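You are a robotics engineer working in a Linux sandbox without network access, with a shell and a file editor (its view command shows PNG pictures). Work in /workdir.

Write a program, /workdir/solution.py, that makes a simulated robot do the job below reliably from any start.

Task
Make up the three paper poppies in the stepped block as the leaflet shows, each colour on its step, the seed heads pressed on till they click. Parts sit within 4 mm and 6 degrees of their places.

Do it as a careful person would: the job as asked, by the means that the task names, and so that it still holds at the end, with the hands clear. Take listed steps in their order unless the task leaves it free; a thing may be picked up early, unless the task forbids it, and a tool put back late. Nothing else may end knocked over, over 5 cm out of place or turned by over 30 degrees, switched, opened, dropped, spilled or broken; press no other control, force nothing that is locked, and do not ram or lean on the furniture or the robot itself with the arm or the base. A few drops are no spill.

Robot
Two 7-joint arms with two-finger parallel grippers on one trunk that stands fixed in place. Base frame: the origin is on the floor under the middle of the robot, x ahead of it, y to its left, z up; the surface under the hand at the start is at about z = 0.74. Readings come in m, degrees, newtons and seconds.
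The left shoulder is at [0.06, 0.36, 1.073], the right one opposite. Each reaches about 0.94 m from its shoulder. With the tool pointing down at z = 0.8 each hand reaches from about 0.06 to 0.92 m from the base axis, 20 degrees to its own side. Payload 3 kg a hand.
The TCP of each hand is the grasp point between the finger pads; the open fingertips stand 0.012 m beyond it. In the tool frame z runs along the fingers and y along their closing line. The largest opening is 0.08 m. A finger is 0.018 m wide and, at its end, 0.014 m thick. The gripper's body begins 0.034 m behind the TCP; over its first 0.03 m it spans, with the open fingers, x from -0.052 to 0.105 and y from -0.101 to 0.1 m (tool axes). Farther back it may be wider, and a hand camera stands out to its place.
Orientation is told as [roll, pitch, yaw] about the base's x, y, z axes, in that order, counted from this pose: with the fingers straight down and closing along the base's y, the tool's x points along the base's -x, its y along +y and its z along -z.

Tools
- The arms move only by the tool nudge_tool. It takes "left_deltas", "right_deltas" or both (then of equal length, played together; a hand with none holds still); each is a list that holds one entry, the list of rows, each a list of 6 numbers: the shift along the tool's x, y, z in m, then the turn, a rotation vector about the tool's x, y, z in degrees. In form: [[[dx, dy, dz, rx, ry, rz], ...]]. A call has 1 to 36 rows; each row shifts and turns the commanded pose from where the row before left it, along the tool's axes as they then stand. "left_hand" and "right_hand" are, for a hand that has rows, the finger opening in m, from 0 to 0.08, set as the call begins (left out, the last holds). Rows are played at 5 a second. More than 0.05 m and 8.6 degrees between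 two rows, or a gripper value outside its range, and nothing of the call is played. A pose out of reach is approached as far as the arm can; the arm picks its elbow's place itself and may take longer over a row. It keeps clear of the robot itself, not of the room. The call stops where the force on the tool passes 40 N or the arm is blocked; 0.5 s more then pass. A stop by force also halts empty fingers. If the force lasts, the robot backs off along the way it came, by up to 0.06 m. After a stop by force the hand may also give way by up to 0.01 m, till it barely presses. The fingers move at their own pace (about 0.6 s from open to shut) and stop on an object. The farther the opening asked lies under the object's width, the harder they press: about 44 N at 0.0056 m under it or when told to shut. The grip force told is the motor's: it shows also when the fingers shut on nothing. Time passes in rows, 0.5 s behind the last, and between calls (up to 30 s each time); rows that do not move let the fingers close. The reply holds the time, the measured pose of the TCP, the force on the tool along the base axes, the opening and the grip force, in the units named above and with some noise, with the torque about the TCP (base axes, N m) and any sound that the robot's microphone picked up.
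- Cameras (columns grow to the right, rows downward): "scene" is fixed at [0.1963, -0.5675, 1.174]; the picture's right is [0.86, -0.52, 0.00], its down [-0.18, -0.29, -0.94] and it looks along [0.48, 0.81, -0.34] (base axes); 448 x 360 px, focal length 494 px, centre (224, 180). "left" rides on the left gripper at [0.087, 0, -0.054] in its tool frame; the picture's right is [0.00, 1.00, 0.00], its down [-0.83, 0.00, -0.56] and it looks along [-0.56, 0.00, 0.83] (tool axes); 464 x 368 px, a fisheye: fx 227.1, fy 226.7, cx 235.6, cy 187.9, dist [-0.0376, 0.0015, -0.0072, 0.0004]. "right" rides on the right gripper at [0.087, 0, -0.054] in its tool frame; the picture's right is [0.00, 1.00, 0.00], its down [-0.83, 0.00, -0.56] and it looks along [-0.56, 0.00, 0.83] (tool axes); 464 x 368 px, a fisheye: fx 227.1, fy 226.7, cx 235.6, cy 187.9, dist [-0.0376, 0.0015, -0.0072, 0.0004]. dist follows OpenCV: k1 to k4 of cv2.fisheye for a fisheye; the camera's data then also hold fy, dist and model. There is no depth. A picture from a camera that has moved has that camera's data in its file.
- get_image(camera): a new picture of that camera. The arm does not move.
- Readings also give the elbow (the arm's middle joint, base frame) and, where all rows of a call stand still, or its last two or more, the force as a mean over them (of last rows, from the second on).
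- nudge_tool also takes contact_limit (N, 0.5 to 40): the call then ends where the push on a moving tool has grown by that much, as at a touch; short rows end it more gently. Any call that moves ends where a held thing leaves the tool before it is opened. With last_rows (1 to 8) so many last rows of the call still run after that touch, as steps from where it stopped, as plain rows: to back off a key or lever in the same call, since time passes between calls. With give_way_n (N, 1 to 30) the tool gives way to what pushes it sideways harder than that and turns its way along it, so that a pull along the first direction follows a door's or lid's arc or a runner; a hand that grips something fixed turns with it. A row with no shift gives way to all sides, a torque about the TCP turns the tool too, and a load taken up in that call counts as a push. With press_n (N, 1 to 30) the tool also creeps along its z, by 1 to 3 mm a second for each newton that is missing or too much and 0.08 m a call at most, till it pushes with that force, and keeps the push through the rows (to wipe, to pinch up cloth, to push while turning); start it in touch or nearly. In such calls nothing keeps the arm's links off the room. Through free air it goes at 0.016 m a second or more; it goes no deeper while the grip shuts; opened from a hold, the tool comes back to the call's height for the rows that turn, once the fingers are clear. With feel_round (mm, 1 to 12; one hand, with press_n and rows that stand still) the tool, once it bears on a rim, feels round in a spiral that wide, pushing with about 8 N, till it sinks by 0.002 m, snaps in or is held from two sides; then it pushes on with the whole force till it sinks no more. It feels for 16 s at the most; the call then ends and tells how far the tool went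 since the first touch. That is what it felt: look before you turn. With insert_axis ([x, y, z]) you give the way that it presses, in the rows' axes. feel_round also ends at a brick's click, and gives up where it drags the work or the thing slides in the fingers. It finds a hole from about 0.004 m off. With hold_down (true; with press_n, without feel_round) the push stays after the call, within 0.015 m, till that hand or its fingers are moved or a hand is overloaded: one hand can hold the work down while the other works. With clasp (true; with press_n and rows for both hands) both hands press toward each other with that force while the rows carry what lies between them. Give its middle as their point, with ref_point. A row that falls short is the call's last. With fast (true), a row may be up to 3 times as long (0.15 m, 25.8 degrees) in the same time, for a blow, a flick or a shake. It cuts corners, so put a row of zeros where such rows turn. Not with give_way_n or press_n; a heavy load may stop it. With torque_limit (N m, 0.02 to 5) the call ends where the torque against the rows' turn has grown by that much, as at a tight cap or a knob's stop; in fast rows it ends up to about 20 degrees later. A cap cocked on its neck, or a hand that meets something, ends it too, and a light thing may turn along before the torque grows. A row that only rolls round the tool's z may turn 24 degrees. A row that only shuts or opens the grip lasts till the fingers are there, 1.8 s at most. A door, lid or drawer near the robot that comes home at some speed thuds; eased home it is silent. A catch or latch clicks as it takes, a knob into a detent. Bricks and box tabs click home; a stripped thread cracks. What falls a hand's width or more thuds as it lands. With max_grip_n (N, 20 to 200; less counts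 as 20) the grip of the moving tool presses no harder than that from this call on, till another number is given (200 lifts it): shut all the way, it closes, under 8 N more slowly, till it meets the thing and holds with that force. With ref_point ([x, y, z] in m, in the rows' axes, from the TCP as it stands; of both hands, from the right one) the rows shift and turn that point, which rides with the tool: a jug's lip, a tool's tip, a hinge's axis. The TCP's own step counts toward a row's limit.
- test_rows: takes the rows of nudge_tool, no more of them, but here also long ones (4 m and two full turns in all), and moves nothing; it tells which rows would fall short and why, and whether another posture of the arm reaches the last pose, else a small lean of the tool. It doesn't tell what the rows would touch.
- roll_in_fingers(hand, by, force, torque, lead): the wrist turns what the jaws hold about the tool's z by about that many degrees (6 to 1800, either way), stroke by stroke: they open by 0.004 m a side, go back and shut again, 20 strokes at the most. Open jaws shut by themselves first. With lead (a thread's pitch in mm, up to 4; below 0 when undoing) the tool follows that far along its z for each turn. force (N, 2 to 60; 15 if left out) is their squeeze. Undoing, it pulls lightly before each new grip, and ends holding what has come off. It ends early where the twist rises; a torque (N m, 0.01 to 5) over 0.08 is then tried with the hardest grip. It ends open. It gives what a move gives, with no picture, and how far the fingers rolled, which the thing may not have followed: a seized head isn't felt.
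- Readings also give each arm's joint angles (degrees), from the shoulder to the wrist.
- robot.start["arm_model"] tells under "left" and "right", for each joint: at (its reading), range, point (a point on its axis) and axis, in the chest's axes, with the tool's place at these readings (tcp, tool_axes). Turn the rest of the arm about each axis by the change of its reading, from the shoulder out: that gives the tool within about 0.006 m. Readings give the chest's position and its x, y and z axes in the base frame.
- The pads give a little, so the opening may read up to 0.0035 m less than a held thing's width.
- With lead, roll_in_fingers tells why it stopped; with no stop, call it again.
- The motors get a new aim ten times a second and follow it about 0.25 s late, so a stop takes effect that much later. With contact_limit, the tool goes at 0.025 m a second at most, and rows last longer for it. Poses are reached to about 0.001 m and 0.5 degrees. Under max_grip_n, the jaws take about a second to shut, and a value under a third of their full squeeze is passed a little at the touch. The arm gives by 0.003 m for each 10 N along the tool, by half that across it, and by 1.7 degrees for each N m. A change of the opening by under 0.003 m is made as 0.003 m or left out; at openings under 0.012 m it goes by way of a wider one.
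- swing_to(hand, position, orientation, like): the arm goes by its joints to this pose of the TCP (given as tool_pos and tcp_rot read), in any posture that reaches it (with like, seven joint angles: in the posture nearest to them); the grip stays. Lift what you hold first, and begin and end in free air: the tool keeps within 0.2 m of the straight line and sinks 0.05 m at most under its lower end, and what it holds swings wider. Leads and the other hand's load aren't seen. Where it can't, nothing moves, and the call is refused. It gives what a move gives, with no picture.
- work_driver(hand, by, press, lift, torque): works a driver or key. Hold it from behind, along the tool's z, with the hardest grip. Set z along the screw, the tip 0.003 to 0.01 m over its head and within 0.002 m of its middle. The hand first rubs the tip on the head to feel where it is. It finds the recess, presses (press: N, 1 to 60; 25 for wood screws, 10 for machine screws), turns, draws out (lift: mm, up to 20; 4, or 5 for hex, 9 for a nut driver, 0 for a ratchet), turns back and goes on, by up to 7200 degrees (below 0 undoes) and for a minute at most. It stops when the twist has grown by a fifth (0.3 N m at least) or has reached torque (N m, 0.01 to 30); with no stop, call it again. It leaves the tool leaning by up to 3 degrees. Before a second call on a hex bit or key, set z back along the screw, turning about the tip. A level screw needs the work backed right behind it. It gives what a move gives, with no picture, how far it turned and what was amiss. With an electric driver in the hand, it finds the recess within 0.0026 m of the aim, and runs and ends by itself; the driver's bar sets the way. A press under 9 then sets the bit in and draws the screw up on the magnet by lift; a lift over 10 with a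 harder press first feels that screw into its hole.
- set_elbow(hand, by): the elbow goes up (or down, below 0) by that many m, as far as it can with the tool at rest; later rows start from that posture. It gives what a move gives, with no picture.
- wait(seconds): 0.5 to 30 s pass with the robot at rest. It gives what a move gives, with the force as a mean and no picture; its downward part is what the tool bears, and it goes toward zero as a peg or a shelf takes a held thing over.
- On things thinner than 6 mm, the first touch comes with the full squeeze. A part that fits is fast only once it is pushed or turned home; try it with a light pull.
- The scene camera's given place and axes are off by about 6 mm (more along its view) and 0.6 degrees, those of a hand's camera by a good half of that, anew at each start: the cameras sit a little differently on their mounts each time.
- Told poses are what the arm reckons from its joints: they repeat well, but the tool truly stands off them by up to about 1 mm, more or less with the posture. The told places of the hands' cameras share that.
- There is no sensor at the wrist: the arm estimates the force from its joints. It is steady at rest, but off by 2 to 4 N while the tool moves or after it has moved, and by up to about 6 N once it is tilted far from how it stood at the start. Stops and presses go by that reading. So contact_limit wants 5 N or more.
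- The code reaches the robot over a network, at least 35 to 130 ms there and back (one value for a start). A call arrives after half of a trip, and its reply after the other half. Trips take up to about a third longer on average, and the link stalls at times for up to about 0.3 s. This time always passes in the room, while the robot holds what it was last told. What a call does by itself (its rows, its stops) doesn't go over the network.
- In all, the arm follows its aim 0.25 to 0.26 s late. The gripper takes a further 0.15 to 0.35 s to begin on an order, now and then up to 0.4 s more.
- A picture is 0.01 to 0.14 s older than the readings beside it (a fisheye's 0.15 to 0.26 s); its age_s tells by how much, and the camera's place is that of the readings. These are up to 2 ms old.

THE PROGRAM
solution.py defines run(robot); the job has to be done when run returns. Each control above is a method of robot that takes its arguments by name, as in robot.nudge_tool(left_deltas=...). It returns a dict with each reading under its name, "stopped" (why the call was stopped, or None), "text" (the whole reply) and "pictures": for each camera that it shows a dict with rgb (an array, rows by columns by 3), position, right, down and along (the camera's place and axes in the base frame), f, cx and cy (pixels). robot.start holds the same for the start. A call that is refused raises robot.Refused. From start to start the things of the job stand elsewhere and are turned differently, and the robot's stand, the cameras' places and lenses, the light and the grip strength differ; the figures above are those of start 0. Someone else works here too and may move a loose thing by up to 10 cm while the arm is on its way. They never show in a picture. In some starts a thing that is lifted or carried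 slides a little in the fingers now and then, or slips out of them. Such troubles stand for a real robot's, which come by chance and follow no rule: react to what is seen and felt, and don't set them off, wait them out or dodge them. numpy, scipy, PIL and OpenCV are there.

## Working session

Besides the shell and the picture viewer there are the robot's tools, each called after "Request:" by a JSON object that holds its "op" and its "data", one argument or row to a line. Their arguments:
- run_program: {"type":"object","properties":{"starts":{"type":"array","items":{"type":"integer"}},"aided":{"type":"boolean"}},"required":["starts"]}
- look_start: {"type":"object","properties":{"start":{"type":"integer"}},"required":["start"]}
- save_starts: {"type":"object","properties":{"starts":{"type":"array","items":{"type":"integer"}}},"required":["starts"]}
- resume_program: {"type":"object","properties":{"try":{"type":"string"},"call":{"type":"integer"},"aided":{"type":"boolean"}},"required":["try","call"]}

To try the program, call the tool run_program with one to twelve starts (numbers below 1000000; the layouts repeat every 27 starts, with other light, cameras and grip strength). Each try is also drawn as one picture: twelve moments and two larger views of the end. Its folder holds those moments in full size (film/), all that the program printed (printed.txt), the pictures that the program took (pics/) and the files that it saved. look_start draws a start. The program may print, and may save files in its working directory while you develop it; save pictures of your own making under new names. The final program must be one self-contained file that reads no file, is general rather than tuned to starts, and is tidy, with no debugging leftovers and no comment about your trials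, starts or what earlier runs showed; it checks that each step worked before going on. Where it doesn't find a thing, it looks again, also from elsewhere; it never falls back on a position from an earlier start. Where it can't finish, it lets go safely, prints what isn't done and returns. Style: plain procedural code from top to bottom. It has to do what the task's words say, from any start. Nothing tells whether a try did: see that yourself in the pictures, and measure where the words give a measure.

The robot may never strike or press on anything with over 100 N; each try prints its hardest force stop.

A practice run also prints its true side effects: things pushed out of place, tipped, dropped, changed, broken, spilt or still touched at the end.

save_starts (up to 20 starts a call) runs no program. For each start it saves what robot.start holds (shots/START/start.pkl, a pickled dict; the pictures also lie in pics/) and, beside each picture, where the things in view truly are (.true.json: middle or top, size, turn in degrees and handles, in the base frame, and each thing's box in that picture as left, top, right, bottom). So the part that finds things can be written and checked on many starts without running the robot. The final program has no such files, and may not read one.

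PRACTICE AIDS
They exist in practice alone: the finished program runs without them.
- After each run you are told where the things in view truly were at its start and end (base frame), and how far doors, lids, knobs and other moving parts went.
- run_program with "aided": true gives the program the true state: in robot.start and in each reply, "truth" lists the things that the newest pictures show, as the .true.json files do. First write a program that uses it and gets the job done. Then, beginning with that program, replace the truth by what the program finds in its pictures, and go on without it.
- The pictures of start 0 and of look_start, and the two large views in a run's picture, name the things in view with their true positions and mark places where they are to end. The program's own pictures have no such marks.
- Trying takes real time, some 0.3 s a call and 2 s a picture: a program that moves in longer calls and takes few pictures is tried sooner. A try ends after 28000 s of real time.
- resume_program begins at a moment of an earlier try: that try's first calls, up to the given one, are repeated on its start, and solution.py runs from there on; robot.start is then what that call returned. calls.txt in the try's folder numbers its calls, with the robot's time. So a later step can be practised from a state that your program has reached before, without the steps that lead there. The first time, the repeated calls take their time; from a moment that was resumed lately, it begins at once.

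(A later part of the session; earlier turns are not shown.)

```bash
cd /workdir; cat dev/p1.py dev/p2.py
```

```text
"""Makes up three paper poppies in the stepped block.

Things are found with the hand cameras, by fitting their outlines to the pictures.
Poses are 4 x 4 matrices; a part's own z runs up its axis from its foot.
"""
from collections import Counter
from itertools import product

import cv2
import numpy as np
from scipy.spatial.transform import Rotation

MM = 0.001
TABLE = 0.74
UP = np.array([0.0, 0.0, 1.0])


# ---------------------------------------------------------------- geometry

def frame(position=(0, 0, 0), rotation=np.eye(3)):
    pose = np.eye(4)
    pose[:3, :3], pose[:3, 3] = rotation, position
    return pose


def turn(axes, degrees):
    return Rotation.from_euler(axes, degrees, degrees=True).as_matrix()


def carry(pose, points):
    return np.asarray(points, float) @ pose[:3, :3].T + pose[:3, 3]


def shifted(pose, by):
    return frame(pose[:3, 3] + by, pose[:3, :3])


def spun(pose, point, degrees):
    """The pose, turned about the vertical through a point."""
    return frame(point, turn('z', degrees)) @ frame(-point) @ pose


def unit(vectors):
    return vectors / (np.linalg.norm(vectors, axis=-1, keepdims=True) + 1e-12)


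def heading(vector):
    return np.degrees(np.arctan2(vector[1], vector[0]))


def angle(a, b):
    return np.degrees(np.arccos(np.clip(unit(a) @ unit(b), -1, 1)))


def apart(a, b):
    """Level distance between two poses."""
    return np.linalg.norm(a[:2, 3] - b[:2, 3])


def tool_axes(yaw, pitch=0):
    """Fingers down at pitch 0; a positive pitch raises the camera's side."""
    return turn('xyz', [0, pitch, yaw]) @ np.diag([-1.0, 1.0, -1.0])


# ---------------------------------------------------------------- shapes: lists of (convex piece, colour)

def lathe(*profile):
    """Points of a turned body, from (radius, height) pairs in mm."""
    a = np.radians(np.arange(0, 360, 15))
    return np.vstack([np.c_[r * np.cos(a), r * np.sin(a), np.full(len(a), z)] for r, z in profile]) * MM


def box(xs, ys, zs):
    return np.array([(x, y, z) for x in xs for y in ys for z in zs], float) * MM


def cup_shape(colour, petals, rim, top, belly):
    along = np.linspace(-1, 1, 9)
    a, radius = np.pi / petals * along, rim - 0.06 * rim * along ** 2 + 0.3 * along
    edge = np.c_[radius * np.cos(a), radius * np.sin(a), top - 3.9 * along ** 2 - along] * MM
    petal = np.vstack([edge, lathe((11, 0), *belly)])
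    wall = [(petal @ turn('z', -360 / petals * (k + 0.055)), colour) for k in range(petals)]
    return wall + [(lathe((2.6, 8)), 'hole')]


def pad_shape(opening):
    half = opening / MM / 2
    pad = np.vstack([box((-9, 9), (half + 0.8, half + 9.3), (-4.8,)), box((-9, 9), (half, half + 9.4), (10.1,)),
                     box((-6.5, 6.5), (half,), (1.5, 6))])
    return [(pad, 'dark'), (pad * [1, -1, 1], 'dark')]


def finger_pieces(opening):
    half = opening / MM / 2
    bend = box((-9, 9), (half + 8, half + 15), (-5,))
    knee = box((-10, 10), (half + 20, half + 28), (-18,))
    tip = np.vstack([box((-9, 9), (half, half + 14), (11,)), box((-9, 9), (half, half + 15), (-5,))])
    finger = [tip, np.vstack([bend, knee]), np.vstack([knee, box((-13, 13), (half + 14, half + 32), (-34,))])]
    return finger + [piece * [1, -1, 1] for piece in finger]


CAMERA = frame((0.0867, 0, -0.0536), turn('y', -34.22) @ turn('z', 90))
PALM = [box((-20, 20), (y, y + 20), (-34, -45)) for y in range(-100, 100, 20)]
COLOURS = ('orange', 'yellow', 'pink')
STEP_TOPS = (54, 42, 30)
HOLES = np.array([(94 * (k - 1), 0, top) for k, top in enumerate(STEP_TOPS)]) * MM
LEAF = np.array([(x, side * y, z) for side in (1, -1) for x, y, z in
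                 ((8, 3.4, 4.2), (26, 11.4, 13.4), (32, 10.4, 15.9), (38, 5.8, 18.4), (42.8, 0, 19.8))]) * MM
SHAPES = {
    'block': [(box((-141, 94 * k - 47), (-35.8, 35.8), (0, top)), 'grey') for k, top in enumerate(STEP_TOPS)]
             + [(lathe((4.7, 0)) + hole, 'hole') for hole in HOLES],
    'rack': [(box((-82, 82), (-24, 24), (0, 26)), None)],
    'stem': [(lathe((3.8, 0), (4.3, 0.5), (4.3, 112)), 'green'), (lathe((4.3, 43.5), (7.5, 48), (7.5, 50)), 'green'),
             (lathe((2.5, 112), (2.5, 137)), None)],
    'collar': [(lathe((9, 0), (9, 19.8)), 'green'), (LEAF, 'green'), (LEAF * [-1, 1, 1], 'green'),
               (lathe((4.8, 19.8)), 'hole')],
    'head': [(lathe((8.5, 0.2), (10, 9), (10.6, 18.4)), 'dark'),
             (lathe((8.8, 18.4), (8.7, 22), (8.3, 27), (7.6, 30.6)), 'pale')],
    **{'large ' + colour: cup_shape(colour, 5, 41.3, 29, ((24, 7), (34, 16))) for colour in COLOURS},
    **{'small ' + colour: cup_shape(colour, 4, 28.3, 27, ((21, 7), (24.5, 16))) for colour in COLOURS},
}
PALE_END = SHAPES['head'][1:]


# ---------------------------------------------------------------- pictures

def project(view, points):
    """Pixels of world points in a fisheye view."""
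    x, y, z = np.moveaxis((points - view['pose'][:3, 3]) @ view['pose'][:3, :3], -1, 0)
    r = np.hypot(x, y) + 1e-9
    t = np.minimum(np.arctan2(r, z), 1.4)
    scale = t * np.polyval([*view['dist'][::-1], 1], t * t) / r
    return np.stack([view['cx'] + view['f'] * x * scale, view['cy'] + view['fy'] * y * scale], -1)


def sample(image, pixels, nearest=False):
    pixels = pixels.astype(np.float32)
    return cv2.remap(image, pixels[..., 0], pixels[..., 1], cv2.INTER_NEAREST if nearest else cv2.INTER_LINEAR)


def chroma(rgb):
    r, g, b = np.moveaxis(rgb / rgb.sum(-1, keepdims=True), -1, 0)
    return (r - g) / 2 ** 0.5, (r + g - 2 * b) / 6 ** 0.5


def colour_masks(rgb):
    """Masks by colour, of a picture that is scaled to make the table white."""
    x, y = chroma(rgb + 0.01)
    strength, hue = np.hypot(x, y), np.degrees(np.arctan2(y, x))
    light = rgb.mean(-1)
    masks = {
        'green': (strength > 0.075) & ((hue > 135) | (hue < -165)),
        'orange': (strength > 0.17) & (hue > 40) & (hue < 71),
        'yellow': (strength > 0.11) & (hue >= 71) & (hue < 105),
        'pink': (strength > 0.11) & (hue > -40) & (hue < 10),
        'pale': (x < -0.027) & (x > -0.1) & (abs(y) < 0.045),
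        'table': (abs(x) < 0.03) & (abs(y) < 0.045) & (light > 0.5),
    }
    around = [cv2.morphologyEx(light, cv2.MORPH_CLOSE, np.ones((n, n), np.uint8)) for n in (21, 51)]
    masks['hole'] = light < 0.75 * around[0]
    masks['dark'] = (light < 0.6 * around[1]) & (strength < 0.2) & ~masks['green'] & ((y < -0.03) | (light < 0.3))
    masks['grey'] = (y < -0.045) & (abs(x + 0.02) < 0.05) & ~masks['dark']
    masks['table'] = cv2.erode((masks['table'] & ~masks['hole']).astype(np.uint8), np.ones((5, 5), np.uint8))
    return {name: mask.astype(np.uint8) for name, mask in masks.items()}


def make_view(picture, pose, wood):
    """A picture made ready for fitting; pose is the camera's, wood the table's colour in that camera."""
    view = {key: picture[key] for key in ('f', 'fy', 'cx', 'cy', 'dist')}
    view['pose'] = pose
    rgb = cv2.GaussianBlur(picture['rgb'].astype(np.float32), (0, 0), 0.8)
    rows, columns = np.indices(rgb.shape[:2])
    view['open'] = ((np.hypot(columns - view['cx'], rows - view['cy']) < view['f'] * 0.97)
                    & (rows > 1) & (rows < rgb.shape[0] - 2)).astype(np.uint8)
    on_table = (np.hypot(*chroma(rgb / wood + 0.01)) < 0.04) & (view['open'] > 0)
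    view['rgb'] = rgb / np.median(rgb[on_table], 0) if on_table.sum() > 5000 else rgb / wood
    view.update(colour_masks(view['rgb']))
    return view


def hide(view, pieces, pose):
    """The view without what these convex pieces cover."""
    mask = view['open'].copy()
    for piece in pieces:
        hull = cv2.convexHull(project(view, carry(pose, piece)).round().astype(np.int32))
        cv2.fillConvexPoly(mask, hull, 0)
        cv2.polylines(mask, [hull], True, 0, 5)
    return {**view, 'open': mask}


def hide_things(view, things):
    for thing in things:
        view = hide(view, [points for points, _ in SHAPES[thing['kind']]], thing['pose'])
    return view


def outline(shape, pose, view):
    """Points on a thing's outline as the camera sees it, their outward normals and their colours."""
    eye = view['pose'][:3, 3]
    pieces = [(carry(pose, points), colour) for points, colour in shape]
    axis = unit(np.vstack([points for points, _ in pieces]).mean(0) - eye)
    across = unit(np.cross(axis, view['pose'][:3, 1]))
    basis = np.array([across, np.cross(axis, across)]).T

    def flat(points):
        return view['f'] * ((points - eye) @ basis) / np.maximum((points - eye) @ axis, 0.01)[:, None]

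    hulls = []
    for points, _ in pieces:
        ring = points[cv2.convexHull(flat(points).astype(np.float32), returnPoints=False)[:, 0]]
        hulls.append((ring, unit(np.cross(np.roll(ring, -1, 0) - ring, ring - eye))))
    found = []
    for k, (ring, normals) in enumerate(hulls):
        ring = np.vstack([ring, ring[:1]])
        run = np.r_[0, np.cumsum(np.linalg.norm(np.diff(flat(ring), axis=0), axis=1))]
        at = np.linspace(0, run[-1], int(np.clip(run[-1] / 2, 12, 200)), endpoint=False)
        points = np.stack([np.interp(at, run, ring[:, i]) for i in range(3)], 1)
        free = np.full(len(at), pieces[k][1] is not None)
        for j, (_, sides) in enumerate(hulls):
            if j != k and 'hole' not in (pieces[j][1], pieces[k][1]):
                free &= (unit(points - eye) @ sides.T).max(1) > (1e-4 if j < k else -1e-4)
        found.append((points[free], normals[np.searchsorted(run, at[free], 'right') - 1],
                      np.full(free.sum(), pieces[k][1], object)))
    return [np.concatenate(column) for column in zip(*found)]


def edges(shape, pose, view, reach):
    """How many pixels outward the picture's edge lies from each visible outline point (nan: none in reach)."""
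    points, normals, colours = outline(shape, pose, view)
    seen = sample(view['open'], project(view, points[None]), True)[0] > 0 if len(points) else []
    points, normals, colours = points[seen], normals[seen], colours[seen]
    pixel = np.linalg.norm(points - view['pose'][:3, 3], axis=1) / view['f']
    if not len(points):
        return points, normals, pixel, np.zeros(0)
    steps = np.arange(-reach - 2.25, reach + 2.5, 0.5)
    lines = project(view, points[:, None] + (normals * pixel[:, None])[:, None] * steps[:, None])
    inside = np.zeros(lines.shape[:2], bool)
    for colour in set(colours):
        inside[colours == colour] = sample(view[colour], lines[colours == colour], True)
    middles = steps[:-1] + 0.25
    leaves = inside[:, :-1] & ~inside[:, 1:] & (abs(middles) <= reach) & (sample(view['open'], lines, True)[:, 1:] > 0)
    offset = middles[np.where(leaves, abs(middles), 99).argmin(1)]
    sharpness = (np.diff(sample(view['rgb'], lines), axis=1) ** 2).sum(-1) ** 2 + 1e-12
    for _ in range(3):
        weight = sharpness * np.exp(-0.5 * ((middles - offset[:, None]) / 1.3) ** 2)
        offset = weight @ middles / weight.sum(1)
    return points, normals / pixel[:, None], pixel, np.where(leaves.any(1), offset, np.nan)


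def fit(shape, guess, views, shift, twist, about=None, reach=8):
    """Moves a guessed pose till the thing's outline lies on the pictures' edges.

    shift (mm) and twist (degrees) tell how unsure the guess is, along the axes and round the origin of `about`.
    Returns the pose and the share of the visible outline that matches.
    """
    if not views:
        return guess, 0
    about = frame(guess[:3, 3]) if about is None else about
    doubt = np.r_[np.ones(3) * shift * MM, np.radians(np.ones(3) * twist)] + 1e-7
    change, pose = np.zeros(6), guess
    for span in (reach, reach, reach, reach / 2, reach / 2, 3, 3, 2.5, 2.5):
        points, normals, _, offset = map(np.concatenate, zip(*(edges(shape, pose, view, max(span, 2.5))
                                                               for view in views)))
        good = np.isfinite(offset)
        slope = np.hstack([normals @ about[:3, :3],
                           np.cross(points - about[:3, 3], normals) @ about[:3, :3]])[good] * doubt
        step = np.zeros(6)
        for _ in range(3):
            weight = 1 / (1 + ((offset[good] - slope @ step) / max(span / 3, 0.8)) ** 2) ** 2
            step = np.linalg.solve((slope.T * weight) @ slope + np.eye(6), (slope.T * weight) @ offset[good] - change)
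        change += step
        motion = change * doubt
        pose = about @ frame(motion[:3], Rotation.from_rotvec(motion[3:]).as_matrix()) @ np.linalg.inv(about) @ guess
    return pose, (abs(offset[good]) < 1.5).sum() / max(len(offset), 15)


def best_fit(shape, guesses, views, shift, twist, **options):
    return max((fit(shape, guess, views, shift, twist, **options) for guess in guesses), key=lambda found: found[1])


def inner_cup(large, views):
    """The pose of the small cup in a large one, and how clearly it shows: its notched far rim is the lighter."""
    a = np.radians(np.arange(0, 360, 2))
    out = np.c_[np.cos(a), np.sin(a), 0 * a]
    wall = (UP + 0.345 * out) * MM
    rim = 0.019 * out + wall * (26.5 - 3.9 * np.exp(-abs((np.degrees(a) - 2.4) % 90 - 45) / 11))[:, None]
    poses = [large @ frame(UP * 0.008, turn('z', yaw)) for yaw in range(90)]
    nudges = np.array([[(x / 2, y / 2)] for x in range(-2, 3) for y in range(-2, 3)])
    scores = np.zeros(len(poses))
    for view in views:
        light = np.log(view['rgb'].mean(-1) + 0.01)
        away = unit((large[:3, 3] - view['pose'][:3, 3]) * [1, 1, 0])
        for k, pose in enumerate(poses):
            weight = np.clip(out @ pose[:3, :3].T @ away + 0.3, 0, 0.3)
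            below, above = (sample(light, project(view, carry(pose, rim + by * wall)) + nudges) for by in (-0.4, 0.4))
            scores[k] += (np.clip(below - above, -0.15, 0.15) @ weight).max() / weight.sum() / len(views)
    return poses[scores.argmax()], scores.max()


def camera_mount(pictures, wood):
    """Where a hand's camera truly sits on the tool, from where the open finger pads show."""
    views = [make_view(picture, CAMERA, wood) for picture in pictures]
    about = frame(CAMERA[:3, 3])
    guesses = [frame(CAMERA[:3, :3] @ [x, y, 0]) for x in (-0.004, 0.004) for y in (-0.004, 0.004)]
    pads, _ = best_fit(pad_shape(0.08), guesses, views[:2], 4, 0.1, about=about, reach=16)
    pads, match = fit(pad_shape(0.08), pads, views, 4, 0.1, about=about, reach=4)
    return np.linalg.inv(pads) @ CAMERA, match


# ---------------------------------------------------------------- finding things

CELL = 0.003
GRID = np.stack(np.meshgrid(np.arange(0.2, 1.1, CELL), np.arange(-0.5, 0.9, CELL), indexing='ij'), -1)


def from_above(views, colour, height):
    """For each cell of a level plane: the share of the views, nearer ones first, that show the colour there."""
    points = np.dstack([GRID, np.full(GRID.shape[:2], TABLE + height)])
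    total, weights = 0, 1e-6
    for view in views:
        pixels = project(view, points)
        weight = sample(view['open'], pixels, True) / ((points - view['pose'][:3, 3]) ** 2).sum(-1) ** 2
        total, weights = total + weight * sample(view[colour], pixels, True), weights + weight
    return total / weights


def patches(mask, least, most):
    """Middle and long direction of each patch of the grid whose area in square cm lies in this range."""
    count, labels, stats, _ = cv2.connectedComponentsWithStats(mask.astype(np.uint8))
    for k in range(1, count):
        if least <= stats[k, cv2.CC_STAT_AREA] * (100 * CELL) ** 2 <= most:
            cells = GRID[labels == k]
            yield cells.mean(0), heading(np.linalg.svd(cells - cells.mean(0), full_matrices=False)[2][0])


def nearest_views(views, pose, count=3):
    showing = [view for view in views if sample(view['open'], project(view, pose[None, None, :3, 3]), True).any()]
    return sorted(showing, key=lambda view: np.linalg.norm(view['pose'][:3, 3] - pose[:3, 3]))[:count]


def middle(kind, pose):
    return carry(pose, UP * {'head': 0.0155, 'collar': 0.011}.get(kind, 0))


def fit_resting(kind, guess, views, reach=8):
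    """Fits a thing that rests on the table, or a stem in the rack: it can only be shifted along it and turned."""
    if kind == 'stem':
        return fit(SHAPES[kind], guess, views, np.array([4, 4, 0.5]), np.array([0.5, 0.5, 0]), reach=reach)
    shape = PALE_END if kind == 'head' and guess[2, 2] > 0.9 else SHAPES[kind]
    return fit(shape, guess, views, np.array([6, 6, 0.3]), np.array([0, 0, 25]),
               about=frame(middle(kind, guess)), reach=reach)


def resting_guesses(kind, place, direction):
    if kind == 'stem':
        return [frame([*place, TABLE + 0.006])]
    if kind == 'head':
        lying = [frame([*place, TABLE + 0.009], turn('yz', [90, direction + yaw])) for yaw in range(0, 360, 60)]
        standing = [frame([*place, TABLE + 0.0155], turn('y', tilt)) for tilt in (0, 180)]
        return [pose @ frame([0, 0, -0.0155]) for pose in lying + standing]
    if kind == 'collar':
        lying = [frame([*place, TABLE + 0.0113], turn('xz', [tilt, direction + yaw]))
                 for tilt in (76, 105) for yaw in range(0, 360, 45)]
        return [frame([*place, TABLE], turn('z', direction))] + [pose @ frame([0, 0, -0.011]) for pose in lying]
    yaws = (0, 180) if kind == 'block' else (0, 24, 48)
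    return [frame([*place, TABLE], turn('z', direction + yaw)) for yaw in yaws]


def detect(kind, views, known=()):
    """All things of a kind that these views show at rest, as (pose, match), the best match first.

    They are looked for where their colour shows, and at the known poses. A head that stands upside down shows black.
    """
    colour, heights, least, most = {
        'block': ('grey', [0.03], 120, 420), 'stem': ('green', np.arange(0.035, 0.116, 0.016), 0.05, 6),
        'collar': ('green', [0.012], 3, 40), 'head': ('pale', [0.012], 0.5, 9),
        'large': (kind[6:], [0.02], 25, 110), 'small': (kind[6:], [0.018], 8, 45)}[kind.split()[0]]
    share = np.mean([from_above(views, colour, height) for height in heights], 0)
    shown = (share > 0.5) & (GRID[..., 0] > 0.3)
    if kind == 'stem':
        share = cv2.GaussianBlur(share, (0, 0), 1)
        shown &= share == cv2.dilate(share, np.ones((9, 9), np.uint8))
    candidates = [[pose] for pose in known] + [resting_guesses(kind, *patch) for patch in patches(shown, least, most)]
    if kind == 'head':
        black = (from_above(views, 'dark', heights[0]) > 0.5) & (GRID[..., 0] > 0.3)
        candidates += [resting_guesses(kind, *patch)[-1:] for patch in patches(black, 1, most)]
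    found = []
    for guesses in candidates:
        near = nearest_views(views, shifted(guesses[0], UP * np.mean(heights)))
        best = max((fit_resting(kind, guess, near, 6) for guess in guesses), key=lambda tried: tried[1])
        found.append(fit_resting(kind, best[0], near, 6))
    return sorted(found, key=lambda thing: -thing[1])
```

```bash
cd /workdir; cat dev/p3.py dev/e32.py dev/dbg.py; cat tmp/exp.sh; cat tmp/yaw065.py | head -40
```

```text
# ---------------------------------------------------------------- moving and looking

SIDE = {'left': 1, 'right': -1}
OTHER = {'left': 'right', 'right': 'left'}
REST = {'left': (0.4, 0.65, 1.05), 'right': (0.42, -0.5, 1.05)}
CRUISE = 1.03
STILL = [[0.0] * 6]


class Trouble(Exception):
    """A step did not go as planned."""


def shoulder(hand):
    return np.array([0.06, 0.36 * SIDE[hand], 1.073])


def tool(job, hand):
    return frame(job['reply'][hand + '_tool_pos'], turn('xyz', job['reply'][hand + '_tcp_rot']) @ tool_axes(0))


def opening_of(job, hand):
    return job['reply'][hand + '_opening']


def bearing(hand, pose):
    return heading(pose[:3, 3] - shoulder(hand))


def wrist_turn(hand, pose):
    """Degrees by which the wrist is turned from the middle of its range."""
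    return (heading(pose[:3, 1]) - bearing(hand, pose) + 45 * SIDE[hand] + 90) % 360 - 180


def forearm(hand, pose):
    """Points under the wrist and the forearm, and how much farther the arm could stretch."""
    wrist = carry(pose, [0, 0, -0.207])
    back = shoulder(hand) - wrist
    joint = wrist + 0.088 * unit(back - (back @ pose[:3, 2]) * pose[:3, 2])
    span = np.linalg.norm(shoulder(hand) - joint)
    along = min((0.393 ** 2 + span ** 2 - 0.327 ** 2) / (2 * span), 0.393)
    elbow = joint + unit(shoulder(hand) - joint) * along + UP * (0.393 ** 2 - along ** 2) ** 0.5
    axis = np.vstack([np.linspace(wrist, joint, 5), np.linspace(joint, (joint + elbow) / 2, 9)])
    return (axis[:, None] + lathe((50, -25), (25, -52))).reshape(-1, 3), 0.719 - span


def rows_through(hand, poses, step=0.045):
    """Rows along straight lines through these poses, turning the way round that the wrist can go."""
    path = poses[:1]
    for start, goal in zip(poses, poses[1:]):
        spin = wrist_turn(hand, goal) + bearing(hand, goal) - wrist_turn(hand, start) - bearing(hand, start)
        lean = Rotation.from_matrix((turn('z', spin) @ start[:3, :3]).T @ goal[:3, :3]).as_rotvec(degrees=True)
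        shift = goal[:3, 3] - start[:3, 3]
        count = int(max(np.linalg.norm(shift) / step, (abs(spin) + np.linalg.norm(lean)) / 8)) + 1
        for t in np.arange(1, count + 1) / count:
            leaning = Rotation.from_rotvec(t * lean, degrees=True).as_matrix()
            path.append(frame(start[:3, 3] + t * shift, turn('z', t * spin) @ start[:3, :3] @ leaning))
    steps = [np.linalg.inv(a) @ b for a, b in zip(path, path[1:])]
    return [[*map(float, s[:3, 3]), *map(float, Rotation.from_matrix(s[:3, :3]).as_rotvec(degrees=True))]
            for s in steps]


def play(job, hand, rows, opening=None, **options):
    """Plays rows; returns why they were stopped, if they were."""
    if opening is not None:
        options[hand + '_hand'] = opening
    for first in range(0, len(rows), 36):
        job['reply'] = job['robot'].nudge_tool(**{hand + '_deltas': [rows[first:first + 36]]}, **options)
        job['heard'] += [line for line in job['reply']['text'].splitlines() if line.startswith('heard')]
        if job['reply']['stopped']:
            break
    return job['reply']['stopped']


def set_fingers(job, hand, opening, force=20):
    play(job, hand, STILL * 7, opening, max_grip_n=force)
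    return opening_of(job, hand)


def head_for(job, hand, poses, step, **options):
    """Goes through these poses; returns why it was stopped, and how far from the last it ended.

    Rows count from the commanded pose, which is not told: it is reckoned between the goal and the measured pose.
    """
    stopped = play(job, hand, rows_through(hand, [job['aim'][hand], *poses], step) + STILL, **options)
    goal, reached = poses[-1], tool(job, hand)
    miss = reached[:3, 3] - goal[:3, 3]
    twist = Rotation.from_matrix(reached[:3, :3] @ goal[:3, :3].T).as_rotvec()
    if stopped or np.linalg.norm(miss) > 0.004 or np.linalg.norm(twist) > 0.03:
        job['aim'][hand] = reached
    else:
        job['aim'][hand] = frame(goal[:3, 3] + 0.4 * miss, Rotation.from_rotvec(0.4 * twist).as_matrix() @ goal[:3, :3])
    return stopped, np.linalg.norm(miss)


def move(job, hand, *poses, step=0.045, **options):
    """Moves through free air."""
    stopped, miss = head_for(job, hand, poses, step, **options)
    if stopped or miss > 0.015:
        raise Trouble(f'the {hand} hand did not get there: {stopped or "out of reach"}')
    return miss


def settle(job, hand, goal):
    for _ in range(4):
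        if move(job, hand, goal, step=0.01) < 0.8 * MM:
            break


def feel_to(job, hand, goal):
    """Moves slowly till a touch, and returns how far from the goal that is. A stop that does not recur was none."""
    last = np.inf
    for limit in (6, 5, 5, 5):
        stopped, miss = head_for(job, hand, [goal], 0.004, contact_limit=limit)
        if not stopped or miss < 0.002 or last - miss < 0.002 or 'as much as was asked' not in stopped:
            break
        last = miss
        head_for(job, hand, [tool(job, hand) @ frame([0, 0, -0.001])], 0.004)
    return miss


def aloft(hand, pose):
    """The pose at travelling height, drawn in where it would stretch the arm out."""
    high = shifted(pose, UP * max(CRUISE - pose[2, 3], 0))
    return shifted(high, unit(shoulder(hand) - high[:3, 3]) * max(0.01 - forearm(hand, high)[1], 0))


def unlock_elbow(job, hand):
    """An elbow that has gone past full stretch cannot bend by rows; it is swung back."""
    joints = job['reply'][hand + '_joint angles']
    if joints[3] < 27:
        high = aloft(hand, tool(job, hand))
        head_for(job, hand, [high], 0.03)
        job['reply'] = job['robot'].swing_to(hand=hand, position=high[:3, 3].tolist(),
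                                             orientation=job['reply'][hand + '_tcp_rot'],
                                             like=[*joints[:3], 60, *joints[4:]])
        job['aim'][hand] = tool(job, hand)


def travel(job, hand, goal, **options):
    """Goes up, over and down, and keeps the elbow up."""
    unlock_elbow(job, hand)
    move(job, hand, aloft(hand, job['aim'][hand]), aloft(hand, goal), **options)
    if abs(job['reply'][hand + '_joint angles'][2]) > 20:
        job['reply'] = job['robot'].set_elbow(hand=hand, by=0.2)
    if goal[2, 3] < CRUISE:
        move(job, hand, goal, **({'contact_limit': 12} if crowding(job, hand, goal, 0.03) > 0.3 else {'step': 0.03}))


def park(job, hand):
    rest = frame(REST[hand], tool_axes(0))
    if apart(tool(job, hand), rest) > 0.02:
        travel(job, hand, rest)


def in_reach(job, hand, pose):
    rows = rows_through(hand, [tool(job, hand), aloft(hand, tool(job, hand)), aloft(hand, pose), pose], 1)
    return len(rows) > 36 or 'every row is in reach' in job['robot'].test_rows(**{hand + '_deltas': [rows]})


def snapshot(job, hand):
    return job['robot'].get_image(camera=hand)['pictures'][hand]


def view_of(job, hand, picture, pose, opening):
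    view = make_view(picture, pose @ job['mount'][hand], job['wood'][hand])
    view['tool'] = pose
    return hide(view, finger_pieces(opening) + PALM, pose)


def look(job, hand):
    return view_of(job, hand, snapshot(job, hand), tool(job, hand), opening_of(job, hand))




# experiment: collars are laid on their side or dropped, and stood up again
_rng = np.random.default_rng()
def _collars(job, hand):
    return [(tuple(int(round(c * 1000)) for c in t['centre']), t['tilt']) for t in DBG['truth'] if tkind(t) == 'collar']
def _tilt(place):
    ts = [t for t in DBG['truth'] if tkind(t) == 'collar']
    t = min(ts, key=lambda t: np.linalg.norm(np.array(t['centre'][:2]) - place[:2]))
    return t['tilt'], int(np.linalg.norm(np.array(t['centre'][:2]) - place[:2]) * 1000)
def _upset(job, part, drop):
    G = rated_grasps(job, part, surroundings(things_there(job, part)), False)
    G = [g for g in G if g[2][2, 3] > TABLE + .026 and abs(angle(g[2][:3, 2], -UP) - 45) < 2 and abs(angle(g[2][:3, 1], part['pose'][:3, 1]) - 90) < 2]
    if not [g for g in G if g[0] > -1]:
        return relocate(job, part)
    take_up(job, part, [g for g in G if g[0] > -1], False)
    held = job['held']
    if not held: return
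    hand = held['hand']
    around = surroundings(things_there(job))
    for _ in range(400):
        spot = frame([_rng.uniform(.4, .62), _rng.uniform(-.12, .6), TABLE + (.072 if drop else .024)], tool_axes(_rng.uniform(-180, 180), -58 if drop else -30))
        if widened(around[0], 15)[tuple(cells(spot[:3, 3]))] == 0 and rate(job, hand, spot, .025, around) > 0 and in_reach(job, hand, spot): break
    else:
        return set_down(job)
    let_go(job, spot)
    job['held'] = None
    job['loose'].append({'kind': 'collar', 'pose': frame([*spot[:2, 3], TABLE])})
    look(job, hand)
    log('EXP', 'dropped' if drop else 'laid', _tilt(spot[:3, 3]))
def _build(job, kind, step):
    for cycle in range(4):
        for phase in range(4):
            try:
                if not job['surveyed']: survey(job)
                if job['held']: set_down(job)
                parts = [p for p in job['loose'] if p['kind'] == 'collar']
                log('EXP found', [round(angle(p['pose'][:3, 2], UP)) for p in parts])
                if phase == 0:
                    for p in parts:
                        if not on_side(p): _upset(job, p, cycle == 3)
                    job['surveyed'] = False
                    continue
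                for p in parts:
                    if on_side(p):
                        relocate(job, p)
                        log('EXP righted' if job['loose'][-1] is not p and not any(q is p for q in job['loose']) else 'EXP not taken', round(angle(job['loose'][-1]['pose'][:3, 2], UP)), _tilt(job['loose'][-1]['pose'][:3, 3]))
            except Trouble as t:
                log('EXP FAIL', t); recover(job)
    return False
build = _build


# ================================================================ DEV ONLY
import pickle, time, sys
np.set_printoptions(precision=1, suppress=True, linewidth=200)
LOG = open('log.txt', 'w'); DBG = {'n': 0, 'truth': None, 'calls': 0}
def log(*a):
    print(*a, file=LOG); LOG.flush()
def wrap(name, before=None, after=None):
    f = globals()[name]
    def g(*a, **k):
        if before: before(*a, **k)
        r = f(*a, **k)
        if after: after(r, *a, **k)
        return r
    globals()[name] = g
def tkind(t):
    n = t['name']
    return n.replace(' petal cup', '') if 'cup' in n else n.split()[-1]
def snapshot(job, hand):
    r = job['robot'].get_image(camera=hand); p = r['pictures'][hand]
    DBG['n'] += 1; DBG['truth'] = r.get('truth')
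    st = {k: v for k, v in job['reply'].items() if k not in ('pictures', 'truth')}
    keep = {k: v for k, v in job.items() if k in ('mount', 'wood', 'held', 'built', 'block', 'loose', 'fixtures', 'builder')}
    pickle.dump({'pic': p, 'truth': r.get('truth'), 'state': st, 'hand': hand, 'job': keep, 'why': [f.name for f in __import__('traceback').extract_stack()][-5:]}, open('p%03d.pkl' % DBG['n'], 'wb'))
    log('  pic', DBG['n'], hand)
    return p
def vs(kind, pose):
    if not DBG['truth']: return ''
    c = carry(pose, UP * {'stem': .0685, 'collar': .011, 'head': .0155, 'large': .0145, 'small': .0135}.get(kind.split()[0], .027))
    ts = [t for t in DBG['truth'] if tkind(t) == kind]
    if not ts: return 'no truth'
    t = min(ts, key=lambda t: np.linalg.norm(c - t['centre']))
    ax = pose[:3, 2] if kind == 'head' else pose[:3, 0]
    return f"est-true {(c - t['centre']) * 1000} tilt {angle(pose[:3, 2], UP):.1f}/{t['tilt']} yaw {heading(ax):.0f}/{t['yaw']}"
def a_play(r, job, hand, rows, opening=None, **o):
    DBG['calls'] += 1
    rp = job['reply']
    ex = [l for l in rp['text'].split('\n') if not l.startswith(('left_', 'right_', 'chest', 'time_s', 'pictures', 'left joints', 'right joints', 'stopped in'))]
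    log(f"    t={rp['time_s']:.0f} {hand[0]} n={len(rows)} {[f.name for f in __import__('traceback').extract_stack() if f.name not in ('g','head_for','a_play')][-1]}", np.array(rp[hand + '_tool_pos']) * 1000, rp[hand + '_tcp_rot'], 'F', rp[hand + '_contact_force'], 'op', rp[hand + '_opening'], (r or '')[:110], ex or '')
wrap('play', after=a_play)
def a_fit(r, *a, **k): DBG['match'] = r[1]
wrap('fit', after=a_fit); wrap('best_fit', after=a_fit); wrap('fit_resting', after=a_fit)
def a_rest(r, *a, **k): DBG['best'] = max(DBG.get('best', 0), r[1])
wrap('fit_resting', after=a_rest)
wrap('close_look', lambda *a: DBG.update(best=0), after=lambda r, part, views: log(f"  close {part['kind']} v{len(views)} m{max(DBG['match'], DBG['best']):.2f} moved {(r[:3, 3] - part['pose'][:3, 3]) * 1000}", vs(part['kind'], r)))
def b_hold(job, views, *a): DBG['h0'] = squared(job['held']['kind'], job['held']['pose'])
def a_hold(r, job, views, *a):
    h = job['held']; d = h['pose'][:3, 3] - DBG['h0'][:3, 3]
    log(f"  hold {h['kind']} m{DBG['match']:.2f} at {h['pose'][:3, 3] * 1000} change {d * 1000} {angle(h['pose'][:3, 2], DBG['h0'][:3, 2]):.1f}deg", vs(h['kind'], tool(job, h['hand']) @ h['pose']))
wrap('measure_hold', b_hold, a_hold)
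wrap('find_mouth', after=lambda r, job, step, views: log(f"  mouth m{DBG['match']:.2f} {r * 1000} off nominal {(r - seat_of(job, job['held']['kind'], step, 'meets')[:3, 3]) * 1000}"))
def a_off(r, job, kind, step, pose):
    if not job['held']: log(f"  seated m{DBG['match']:.2f}", kind, vs(kind, pose), 'miss %.1f' % r)
wrap('off_turn', after=a_off)
def b_slip(job, step, mouth, offsets): DBG['taps'] = 0
def a_steer(r, job, point): DBG['taps'] = DBG.get('taps', 0) + 1; DBG['off'] = (foot(job) - point) * 1000
wrap('steer', after=a_steer)
wrap('slip_on', b_slip, lambda r, job, step, mouth, offsets: log('  probe', job['held']['kind'].split()[0], r, 'taps', DBG['taps'], 'off', offsets[min(DBG['taps'], len(offsets)) - 1][:2] * 1000, 'err', DBG['off'], 'z %.1f' % ((foot(job)[2] - mouth[2]) * 1000)))
wrap('take_up', lambda job, part, rated, b, *w: log(f"TAKE {part['kind']} at {part['pose'][:3, 3] * 1000} build={b} {w}", [(round(float(r), 1), h[0], round(heading(p[:3, 1]) - 90), round(angle(p[:3, 2], -UP))) for r, h, p in rated[:3]]))
wrap('put_on', lambda job, step: log('PUT', job['held']['kind'], step, 'call', DBG['calls']))
wrap('set_down', lambda job: log('DOWN', job['held']['kind']))
wrap('hand_over', lambda job: log('OVER'))
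wrap('feel_to', after=lambda r, job, hand, goal: log(f'  feel short {(tool(job, hand)[:3, 3] - goal[:3, 3]) * 1000}'))
wrap('survey', lambda job: log('SURVEY'), lambda r, job: log('SURVEYED', len(job['loose']), 'of', len(still_needed(job)), [np.round((job['mount'][h] - CAMERA)[:3, 3] * 1000, 1) for h in SIDE]))
_init = Trouble.__init__
Trouble.__init__ = lambda self, m: (log('TROUBLE', m, 'match', DBG.get('match')), _init(self, m))[1]
wrap('run', after=lambda r, robot: print('cpu', round(time.process_time()), 'pics', DBG['n'], 'calls', DBG['calls']))


wrap('press_home', after=lambda r, job, *a: log('  pressed', r, job['heard']))
def resumed(robot):
    job = {'robot': robot, 'reply': robot.start, 'heard': [], 'unknown': [], 'tried': [], 'moves': Counter(), 'undone': [], 'surveyed': True,
           'bare': np.ones(GRID.shape[:2], bool)}
    job.update(pickle.loads(JOB))
    job['unknown'] = [np.zeros(GRID.shape[:2], np.float32)] * 4
    job['aim'] = {hand: tool(job, hand) for hand in SIDE}
    return job
def tr(kinds, near=None):
    return [(tkind(t), tuple(int(round(c * 1000)) for c in t['centre']), int(t['yaw']), t['tilt']) for t in DBG['truth']
            if tkind(t).startswith(kinds) and (near is None or np.linalg.norm(t['centre'][:2] - near[:2]) < .05)]
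for d in /workdir/runs/$1_*; do echo $d; grep -h "^EXP\|^TROUBLE" $d/log.txt | grep -v "found \[0, 0, 0\]\|FAIL" | cut -c1-100 | sed 's/^EXP //; s/\(match 0\...\).*/\1/' | tr '\n' ';'; echo; done
# block yaw; collars, large, small in the order orange, yellow, pink (from the end-of-run listing)
R={1024:(-93,(122,34,-73),(124,123,-163),(32,-57,-146)),
1025:(-81,(-48,-135,-63),(-153,135,-84),(44,44,-47)),
1026:(-93,(122,-147,107),(123,123,51),(-59,-60,-147)),
1027:(-87,(128,41,113),(58,-155,-159),(40,39,128)),
1028:(-98,(-62,29,102),(46,-27,47),(30,118,-150)),
1029:(-83,(-48,43,118),(-11,62,62),(46,-48,-46)),
1031:(-85,(130,-138,115),(-158,133,-13),(131,128,40)),
1032:(-91,(-56,-144,109),(-17,-163,-91),(34,-147,33)),
1033:(92,(127,-140,114),(-120,21,20),(37,41,-143)),
1034:(-88,(-53,-142,110),(130,-88,-87),(-54,127,39)),
1035:(-91,(-54,35,-72),(-161,-19,-162),(-52,126,-54))}
w=lambda v,p:(v+p/2)%p-p/2
for s,(b,c,l,m) in R.items():
    o=[[int(w(y-b-t,180)) for y,t in zip(c,(35,-53,20))],[int(w(y-b,72)) for y in l],[int(w(y-b-36,90)) for y in m]]
    print(s,o,'<<<' if max(abs(v) for r in o for v in r)>5 else '')
```

```bash
cd /workdir; sed -n 18,290p dev/p5.py
```

```text
    for hand, places in SURVEY.items():
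        park(job, OTHER[hand])
        held = job['held'] if job['held'] and job['held']['hand'] == hand else None
        lift = facts(held['kind'])['grip'] if held else 0
        shots = []
        for x, y, yaw in places:
            axes = tool_axes(-SIDE[hand] * (yaw + (90 - yaw) * sideways))
            travel(job, hand, frame([x + shift[0] - 0.5 * lift, y + shift[1], 1.05 + lift], axes))
            shots.append((snapshot(job, hand), tool(job, hand), in_hand(job)))
        if hand not in job['mount']:
            pictures = [shot[0] for shot in shots]
            job['wood'][hand] = np.median(pictures[0]['rgb'][20:200, 90:380], (0, 1))
            job['mount'][hand], match = camera_mount(pictures, job['wood'][hand])
            if match < FOUND:
                job['mount'][hand] = CAMERA
        views += [hide_things(view_of(job, hand, picture, pose, opening_of(job, hand)), things)
                  for picture, pose, things in shots]
    return views


def still_needed(job):
    kinds = [kind for step in range(3) for kind in recipe(step)[len(job['built'][step]):]]
    for thing in in_hand(job):
        kinds.remove(thing['kind'])
    return kinds


def without_flowers(job, views):
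    built = [thing for step in range(3) for thing in flower(job, step, job['built'][step])]
    return [hide_things(view, built) for view in views]


def find_block(job, views):
    """The block's pose, or None. It is looked for first where it was, since flowers hide much of it."""
    guesses = [pose for pose, _ in detect('block', views) if pose[0, 3] > 0.35]
    if 'block' in job:
        guesses = [job['block']] + [pose for pose in guesses if apart(pose, job['block']) < 0.15]
    for guess in guesses:
        pose, match = fit_resting('block', guess, without_flowers({**job, 'block': guess}, nearest_views(views, guess)))
        if match > FOUND:
            return pose
    return None


def find_loose(job, views):
    """The parts that are still needed.

    Heads come last, since a well-lit leaf looks like a head on its end; one upside down looks like any dark hole,
    so it has to match better.
    """
    views = without_flowers(job, views)
    needed, parts = still_needed(job), []
    for kind in sorted(dict.fromkeys(needed), key=lambda kind: kind == 'head'):
        leaves = widened(relief(part for part in parts if part['kind'] == 'collar'), 1)
        found = []
        for pose, match in detect(kind, views, [part['pose'] for part in job['loose'] if part['kind'] == kind]):
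            on_leaf = kind == 'head' and leaves[tuple(cells(middle(kind, pose)))] > 0
            needs = 0.65 if pose[2, 2] < -0.9 else FOUND
            if match > needs and not on_leaf and all(apart(pose, other) > 0.015 for other in found):
                found.append(pose)
        parts += [{'kind': kind, 'pose': pose} for pose in found[:needed.count(kind)]]
    return parts


def survey(job):
    """Finds the block, the loose parts and what else is in the way; looks from elsewhere while some are missing."""
    views = []
    for shift, sideways in (((0, 0), 0), ((-0.06, -0.05), 0.5), ((-0.03, 0.05), 1)):
        views += look_round(job, shift, sideways)
        block = find_block(job, views)
        if block is not None:
            job['block'] = block
            job['loose'] = find_loose(job, views)
            if len(job['loose']) == len(still_needed(job)):
                break
    if block is None:
        raise Trouble('the block is not to be seen')
    job.setdefault('builder', 'left' if job['block'][1, 3] > 0 else 'right')
    stems = sorted((part['pose'][:3, 3] for part in job['loose'] if part['kind'] == 'stem'), key=lambda foot: foot[1])
    if len(stems) == 3:
        rack = frame([*stems[1][:2], TABLE], turn('z', heading(stems[2] - stems[0])))
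        job['fixtures'] = [{'kind': 'rack', 'pose': rack}]
    job['unknown'] = unknown_things(views, things_there(job))
    job['bare'] = from_above(views, 'table', 0) > 0
    job['surveyed'] = True


# ---------------------------------------------------------------- taking parts up and setting them down

def close_look(part, views):
    """The pose of a loose part from close views."""
    kind, pose = part['kind'], part['pose']
    guesses = [pose]
    if len(views) == 1:
        guesses += resting_guesses(kind, middle(kind, pose)[:2], heading(pose[:3, 2 if kind == 'head' else 0]))
    found, match = max((fit_resting(kind, guess, views, 12) for guess in guesses), key=lambda tried: tried[1])
    if match < FOUND or np.linalg.norm(middle(kind, found) - middle(kind, pose)) > 0.015:
        raise Trouble(f'the {kind} is not where it was')
    return found


def nearest_grasp(part, like, for_building):
    return min((pose for pose, _ in grasps(part, for_building)), key=lambda pose: np.linalg.norm(pose - like))


def holds(job):
    least, most = facts(job['held']['kind'])['holding']
    return least < opening_of(job, job['held']['hand']) < most


def check_hold(job):
    if not holds(job):
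        raise Trouble(f"the {job['held']['kind']} is not in the hand")


def grip(job, hand, part, grasp, views, for_building):
    """Brings the fingers round a part, looks once more and closes them. For a mere shift a shallow grip will do."""
    kind, how = part['kind'], facts(part['kind'])
    short = feel_to(job, hand, grasp)
    if short > (0.003 if for_building else 0.005):
        raise Trouble(f'something is in the way at the {kind}')
    part['pose'] = close_look(part, [*views, look(job, hand)])
    if short < 0.002:
        settle(job, hand, frame(nearest_grasp(part, grasp, for_building)[:3, 3], grasp[:3, :3]))
    width = set_fingers(job, hand, how['shut'], how['force'])
    if not how['holding'][0] < width < how['holding'][1]:
        set_fingers(job, hand, how['free'])
        raise Trouble(f'the fingers missed the {kind}')
    job['loose'] = [other for other in job['loose'] if other is not part]
    job['held'] = {'kind': kind, 'hand': hand, 'pose': np.linalg.inv(tool(job, hand)) @ part['pose'],
                   'rested': part['pose'], 'taken_at': tool(job, hand), 'for_building': for_building}


def take_up(job, part, rated, for_building, way=UP):
    """Takes a loose part with the first of the rated grasps that the arm reaches; the hand stays empty if none."""
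    how = facts(part['kind'])
    for _, hand, planned in rated[:12]:
        park(job, OTHER[hand])
        if in_reach(job, hand, planned):
            break
    else:
        return
    job['tried'].append(planned)
    travel(job, hand, shifted(planned, way * 0.04), opening=how['free'], max_grip_n=how['force'])
    views = [look(job, hand)]
    part['pose'] = close_look(part, views)
    grasp = nearest_grasp(part, planned, for_building)
    if max(angle(grasp[:3, k], planned[:3, k]) for k in (1, 2)) > 20:
        return
    move(job, hand, shifted(grasp, way * 0.034))
    try:
        grip(job, hand, part, grasp, views, for_building)
        job['tried'].pop()
    finally:
        move(job, hand, shifted(tool(job, hand), way * 0.04), step=0.01)
    check_hold(job)


def let_go(job, spot):
    """Lowers the held part till the tool is at this pose, and leaves it there."""
    hand, how = job['held']['hand'], facts(job['held']['kind'])
    travel(job, hand, shifted(spot, UP * 0.03))
    check_hold(job)
    if feel_to(job, hand, shifted(spot, UP * 0.001)) > 0.018:
        job['surveyed'] = False
        raise Trouble('the spot is not free')
    set_fingers(job, hand, how['free'])
    job['held'] = None
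    move(job, hand, shifted(spot, UP * 0.045), step=0.015)


def set_down(job):
    """Puts the held part on a free spot.

    A head that stood on end is tipped, so that it comes to lie, and a collar that lay, so that it comes to stand.
    """
    held = job['held']
    part = {'kind': held['kind'], 'pose': held['rested']}
    if on_end(part):
        pivot = frame(middle('head', held['rested']), held['taken_at'][:3, :3])
        part['pose'] = pivot @ frame(rotation=turn('y', -50)) @ np.linalg.inv(pivot) @ held['rested']
    if on_side(part):
        raised = held['rested'] @ frame(rotation=turn('x', -min(angle(held['rested'][:3, 2], UP), 82)))
        lowest = carry(raised @ np.linalg.inv(held['pose']), BODY)[:, 2].min()
        part['pose'] = shifted(raised, UP * (TABLE - min(raised[2, 3] - 0.002, lowest - 0.008)))
    park(job, OTHER[held['hand']])
    spot = free_spot(job, held['hand'], part, held['pose'])
    job['tried'].append(spot)
    let_go(job, spot)
    job['tried'].pop()
    part['pose'] = spot @ held['pose']
    job['loose'].append(part)
    part['pose'] = close_look(part, [look(job, held['hand'])])


def relocate(job, part):
    """Moves a part to a free spot.

    The hand comes in slantwise past a lying collar's leaves, and toward the block where it cannot come straight down.
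    """
    job['moves'][part['kind']] += 1
    way, rated = UP, rated_grasps(job, part, surroundings(things_there(job, part)), False)
    if on_side(part):
        way = UP + part['pose'][:3, 2] * [0.5, 0.5, 0]
    elif not rated:
        across = job['block'][:3, 1]
        way = UP + 0.75 * across * np.sign(across @ (part['pose'] - job['block'])[:3, 3])
        rated = sheltered_grasps(job, part, way)
    take_up(job, part, rated, False, way)
    if job['held']:
        set_down(job)


def make_room(job, kind):
    """Moves the parts to free spots that could not be taken up well where they lie."""
    for part in list(job['loose']):
        if job['moves'][part['kind']] < 6 and should_move(job, part, part['kind'] == kind):
            relocate(job, part)


def fetch(job, kind, step):
    """Takes up the handiest part of a kind for building; if none can be taken so, moves one."""
    choices = [(part, building_grasps(job, part, step)) for part in job['loose'] if part['kind'] == kind]
    if not choices:
        raise Trouble(f'no {kind} is to be seen')
    choices.sort(key=lambda choice: -choice[1][0][0] if choice[1] else np.inf)
    for part, rated in choices:
        pose = part['pose']
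        take_up(job, part, rated, True)
        if job['held'] or part['pose'] is not pose:
            return
    if kind != 'stem':
        relocate(job, choices[0][0])


# ---------------------------------------------------------------- building

PLANTED = [(lathe((4.3, 24), (4.3, 112)), 'green'), *SHAPES['stem'][1:]]
SPIRAL = np.array([turn('z', 137.5 * k) @ [0.65 * (k % 16) ** 0.5, 0, 0] for k in range(48)])


def tipped(a, b):
    """The least rotation that brings direction a to direction b."""
    return Rotation.align_vectors([b], [a])[0].as_matrix()


def squared(kind, pose):
    """A part's pose in the hand once the pads have centred it."""
    point = carry(pose, UP * facts(kind)['grip'])
    return frame(point * [1, 0, 1], tipped(pose[:3, 2], pose[:3, 2] * [1, 0, 1])) @ frame(-point) @ pose


def measure_hold(job, views, slide=1):
    """Fits the held part in the hand's own axes: it may have slid, swung or spun between the pads."""
    held = job['held']
    kind = held['kind']
    views = [{**view, 'pose': job['mount'][held['hand']]} for view in without_flowers(job, views)]
    last, shape = squared(kind, held['pose']), SHAPES[kind]
    grip = frame(carry(last, UP * facts(kind)['grip']))
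    spins = (0,) if kind in ('stem', 'head') else (-10, 0, 10)
    twist = np.array([0.3, 1.5, max(spins) / 2])
    pose, match = fit(shape, last, views, np.array([0.3, 0.3, slide]), twist, about=grip, reach=10)
    if match < 0.5:
        guesses = [grip @ frame([0, 0, drop], turn('zy', [spin, swing])) @ np.linalg.inv(grip) @ last
                   for drop in (0, 0.004, 0.008) for swing in (-8, 0, 8) for spin in spins]
        other, better = best_fit(shape, guesses, views, np.array([1, 0.3, 2]), 2 * twist, about=grip)
        if better > match + 0.25:
            pose, match = other, better
    if match < 0.3:
        raise Trouble(f'the {kind} does not sit in the hand as it should')
    held['pose'] = pose
```

```bash
cd /workdir; ls runs | tail -12; d=$(ls -d runs/069_*207*); echo $d; grep -n "t=34[0-9] \|t=33[0-9] " $d/log.txt | cut -c1-260
```

```text
066_start200
066_start201
066_start202
066_start203
067_start200
067_start202
067_start203
068_start1030
069_start204
069_start205
069_start206
069_start207
runs/069_start207
181:    t=336 l n=34 move [ 367.6  340.3 1030. ] [-0.3, 54.2, -72.4] F [0.4, -0.1, 1.2] op 0.0169  
182:    t=340 l n=9 move [368.2 339.3 799.8] [-0.4, 54.1, -72.9] F [-0.9, 0.6, 1.0] op 0.0169  
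183:    t=342 l n=9 feel_to [368.7 338.6 771.5] [-0.4, 54.1, -73.0] F [0.3, -0.2, 1.8] op 0.0169  
185:    t=343 l n=7 set_fingers [368.5 338.7 771.3] [-0.2, 54.1, -72.9] F [0.7, -0.4, 1.6] op 0.0178 stopped in row 1 (left hand): the force on the tool passed its limit at 40 N (the readings are from after the  ['stops so far: 1, the hardest at 40 N']
186:    t=344 l n=4 move [368.6 338.9 815.6] [-0.3, 54.1, -72.9] F [-0.6, -0.7, 0.0] op 0.0178  ['stops so far: 1, the hardest at 40 N']
```

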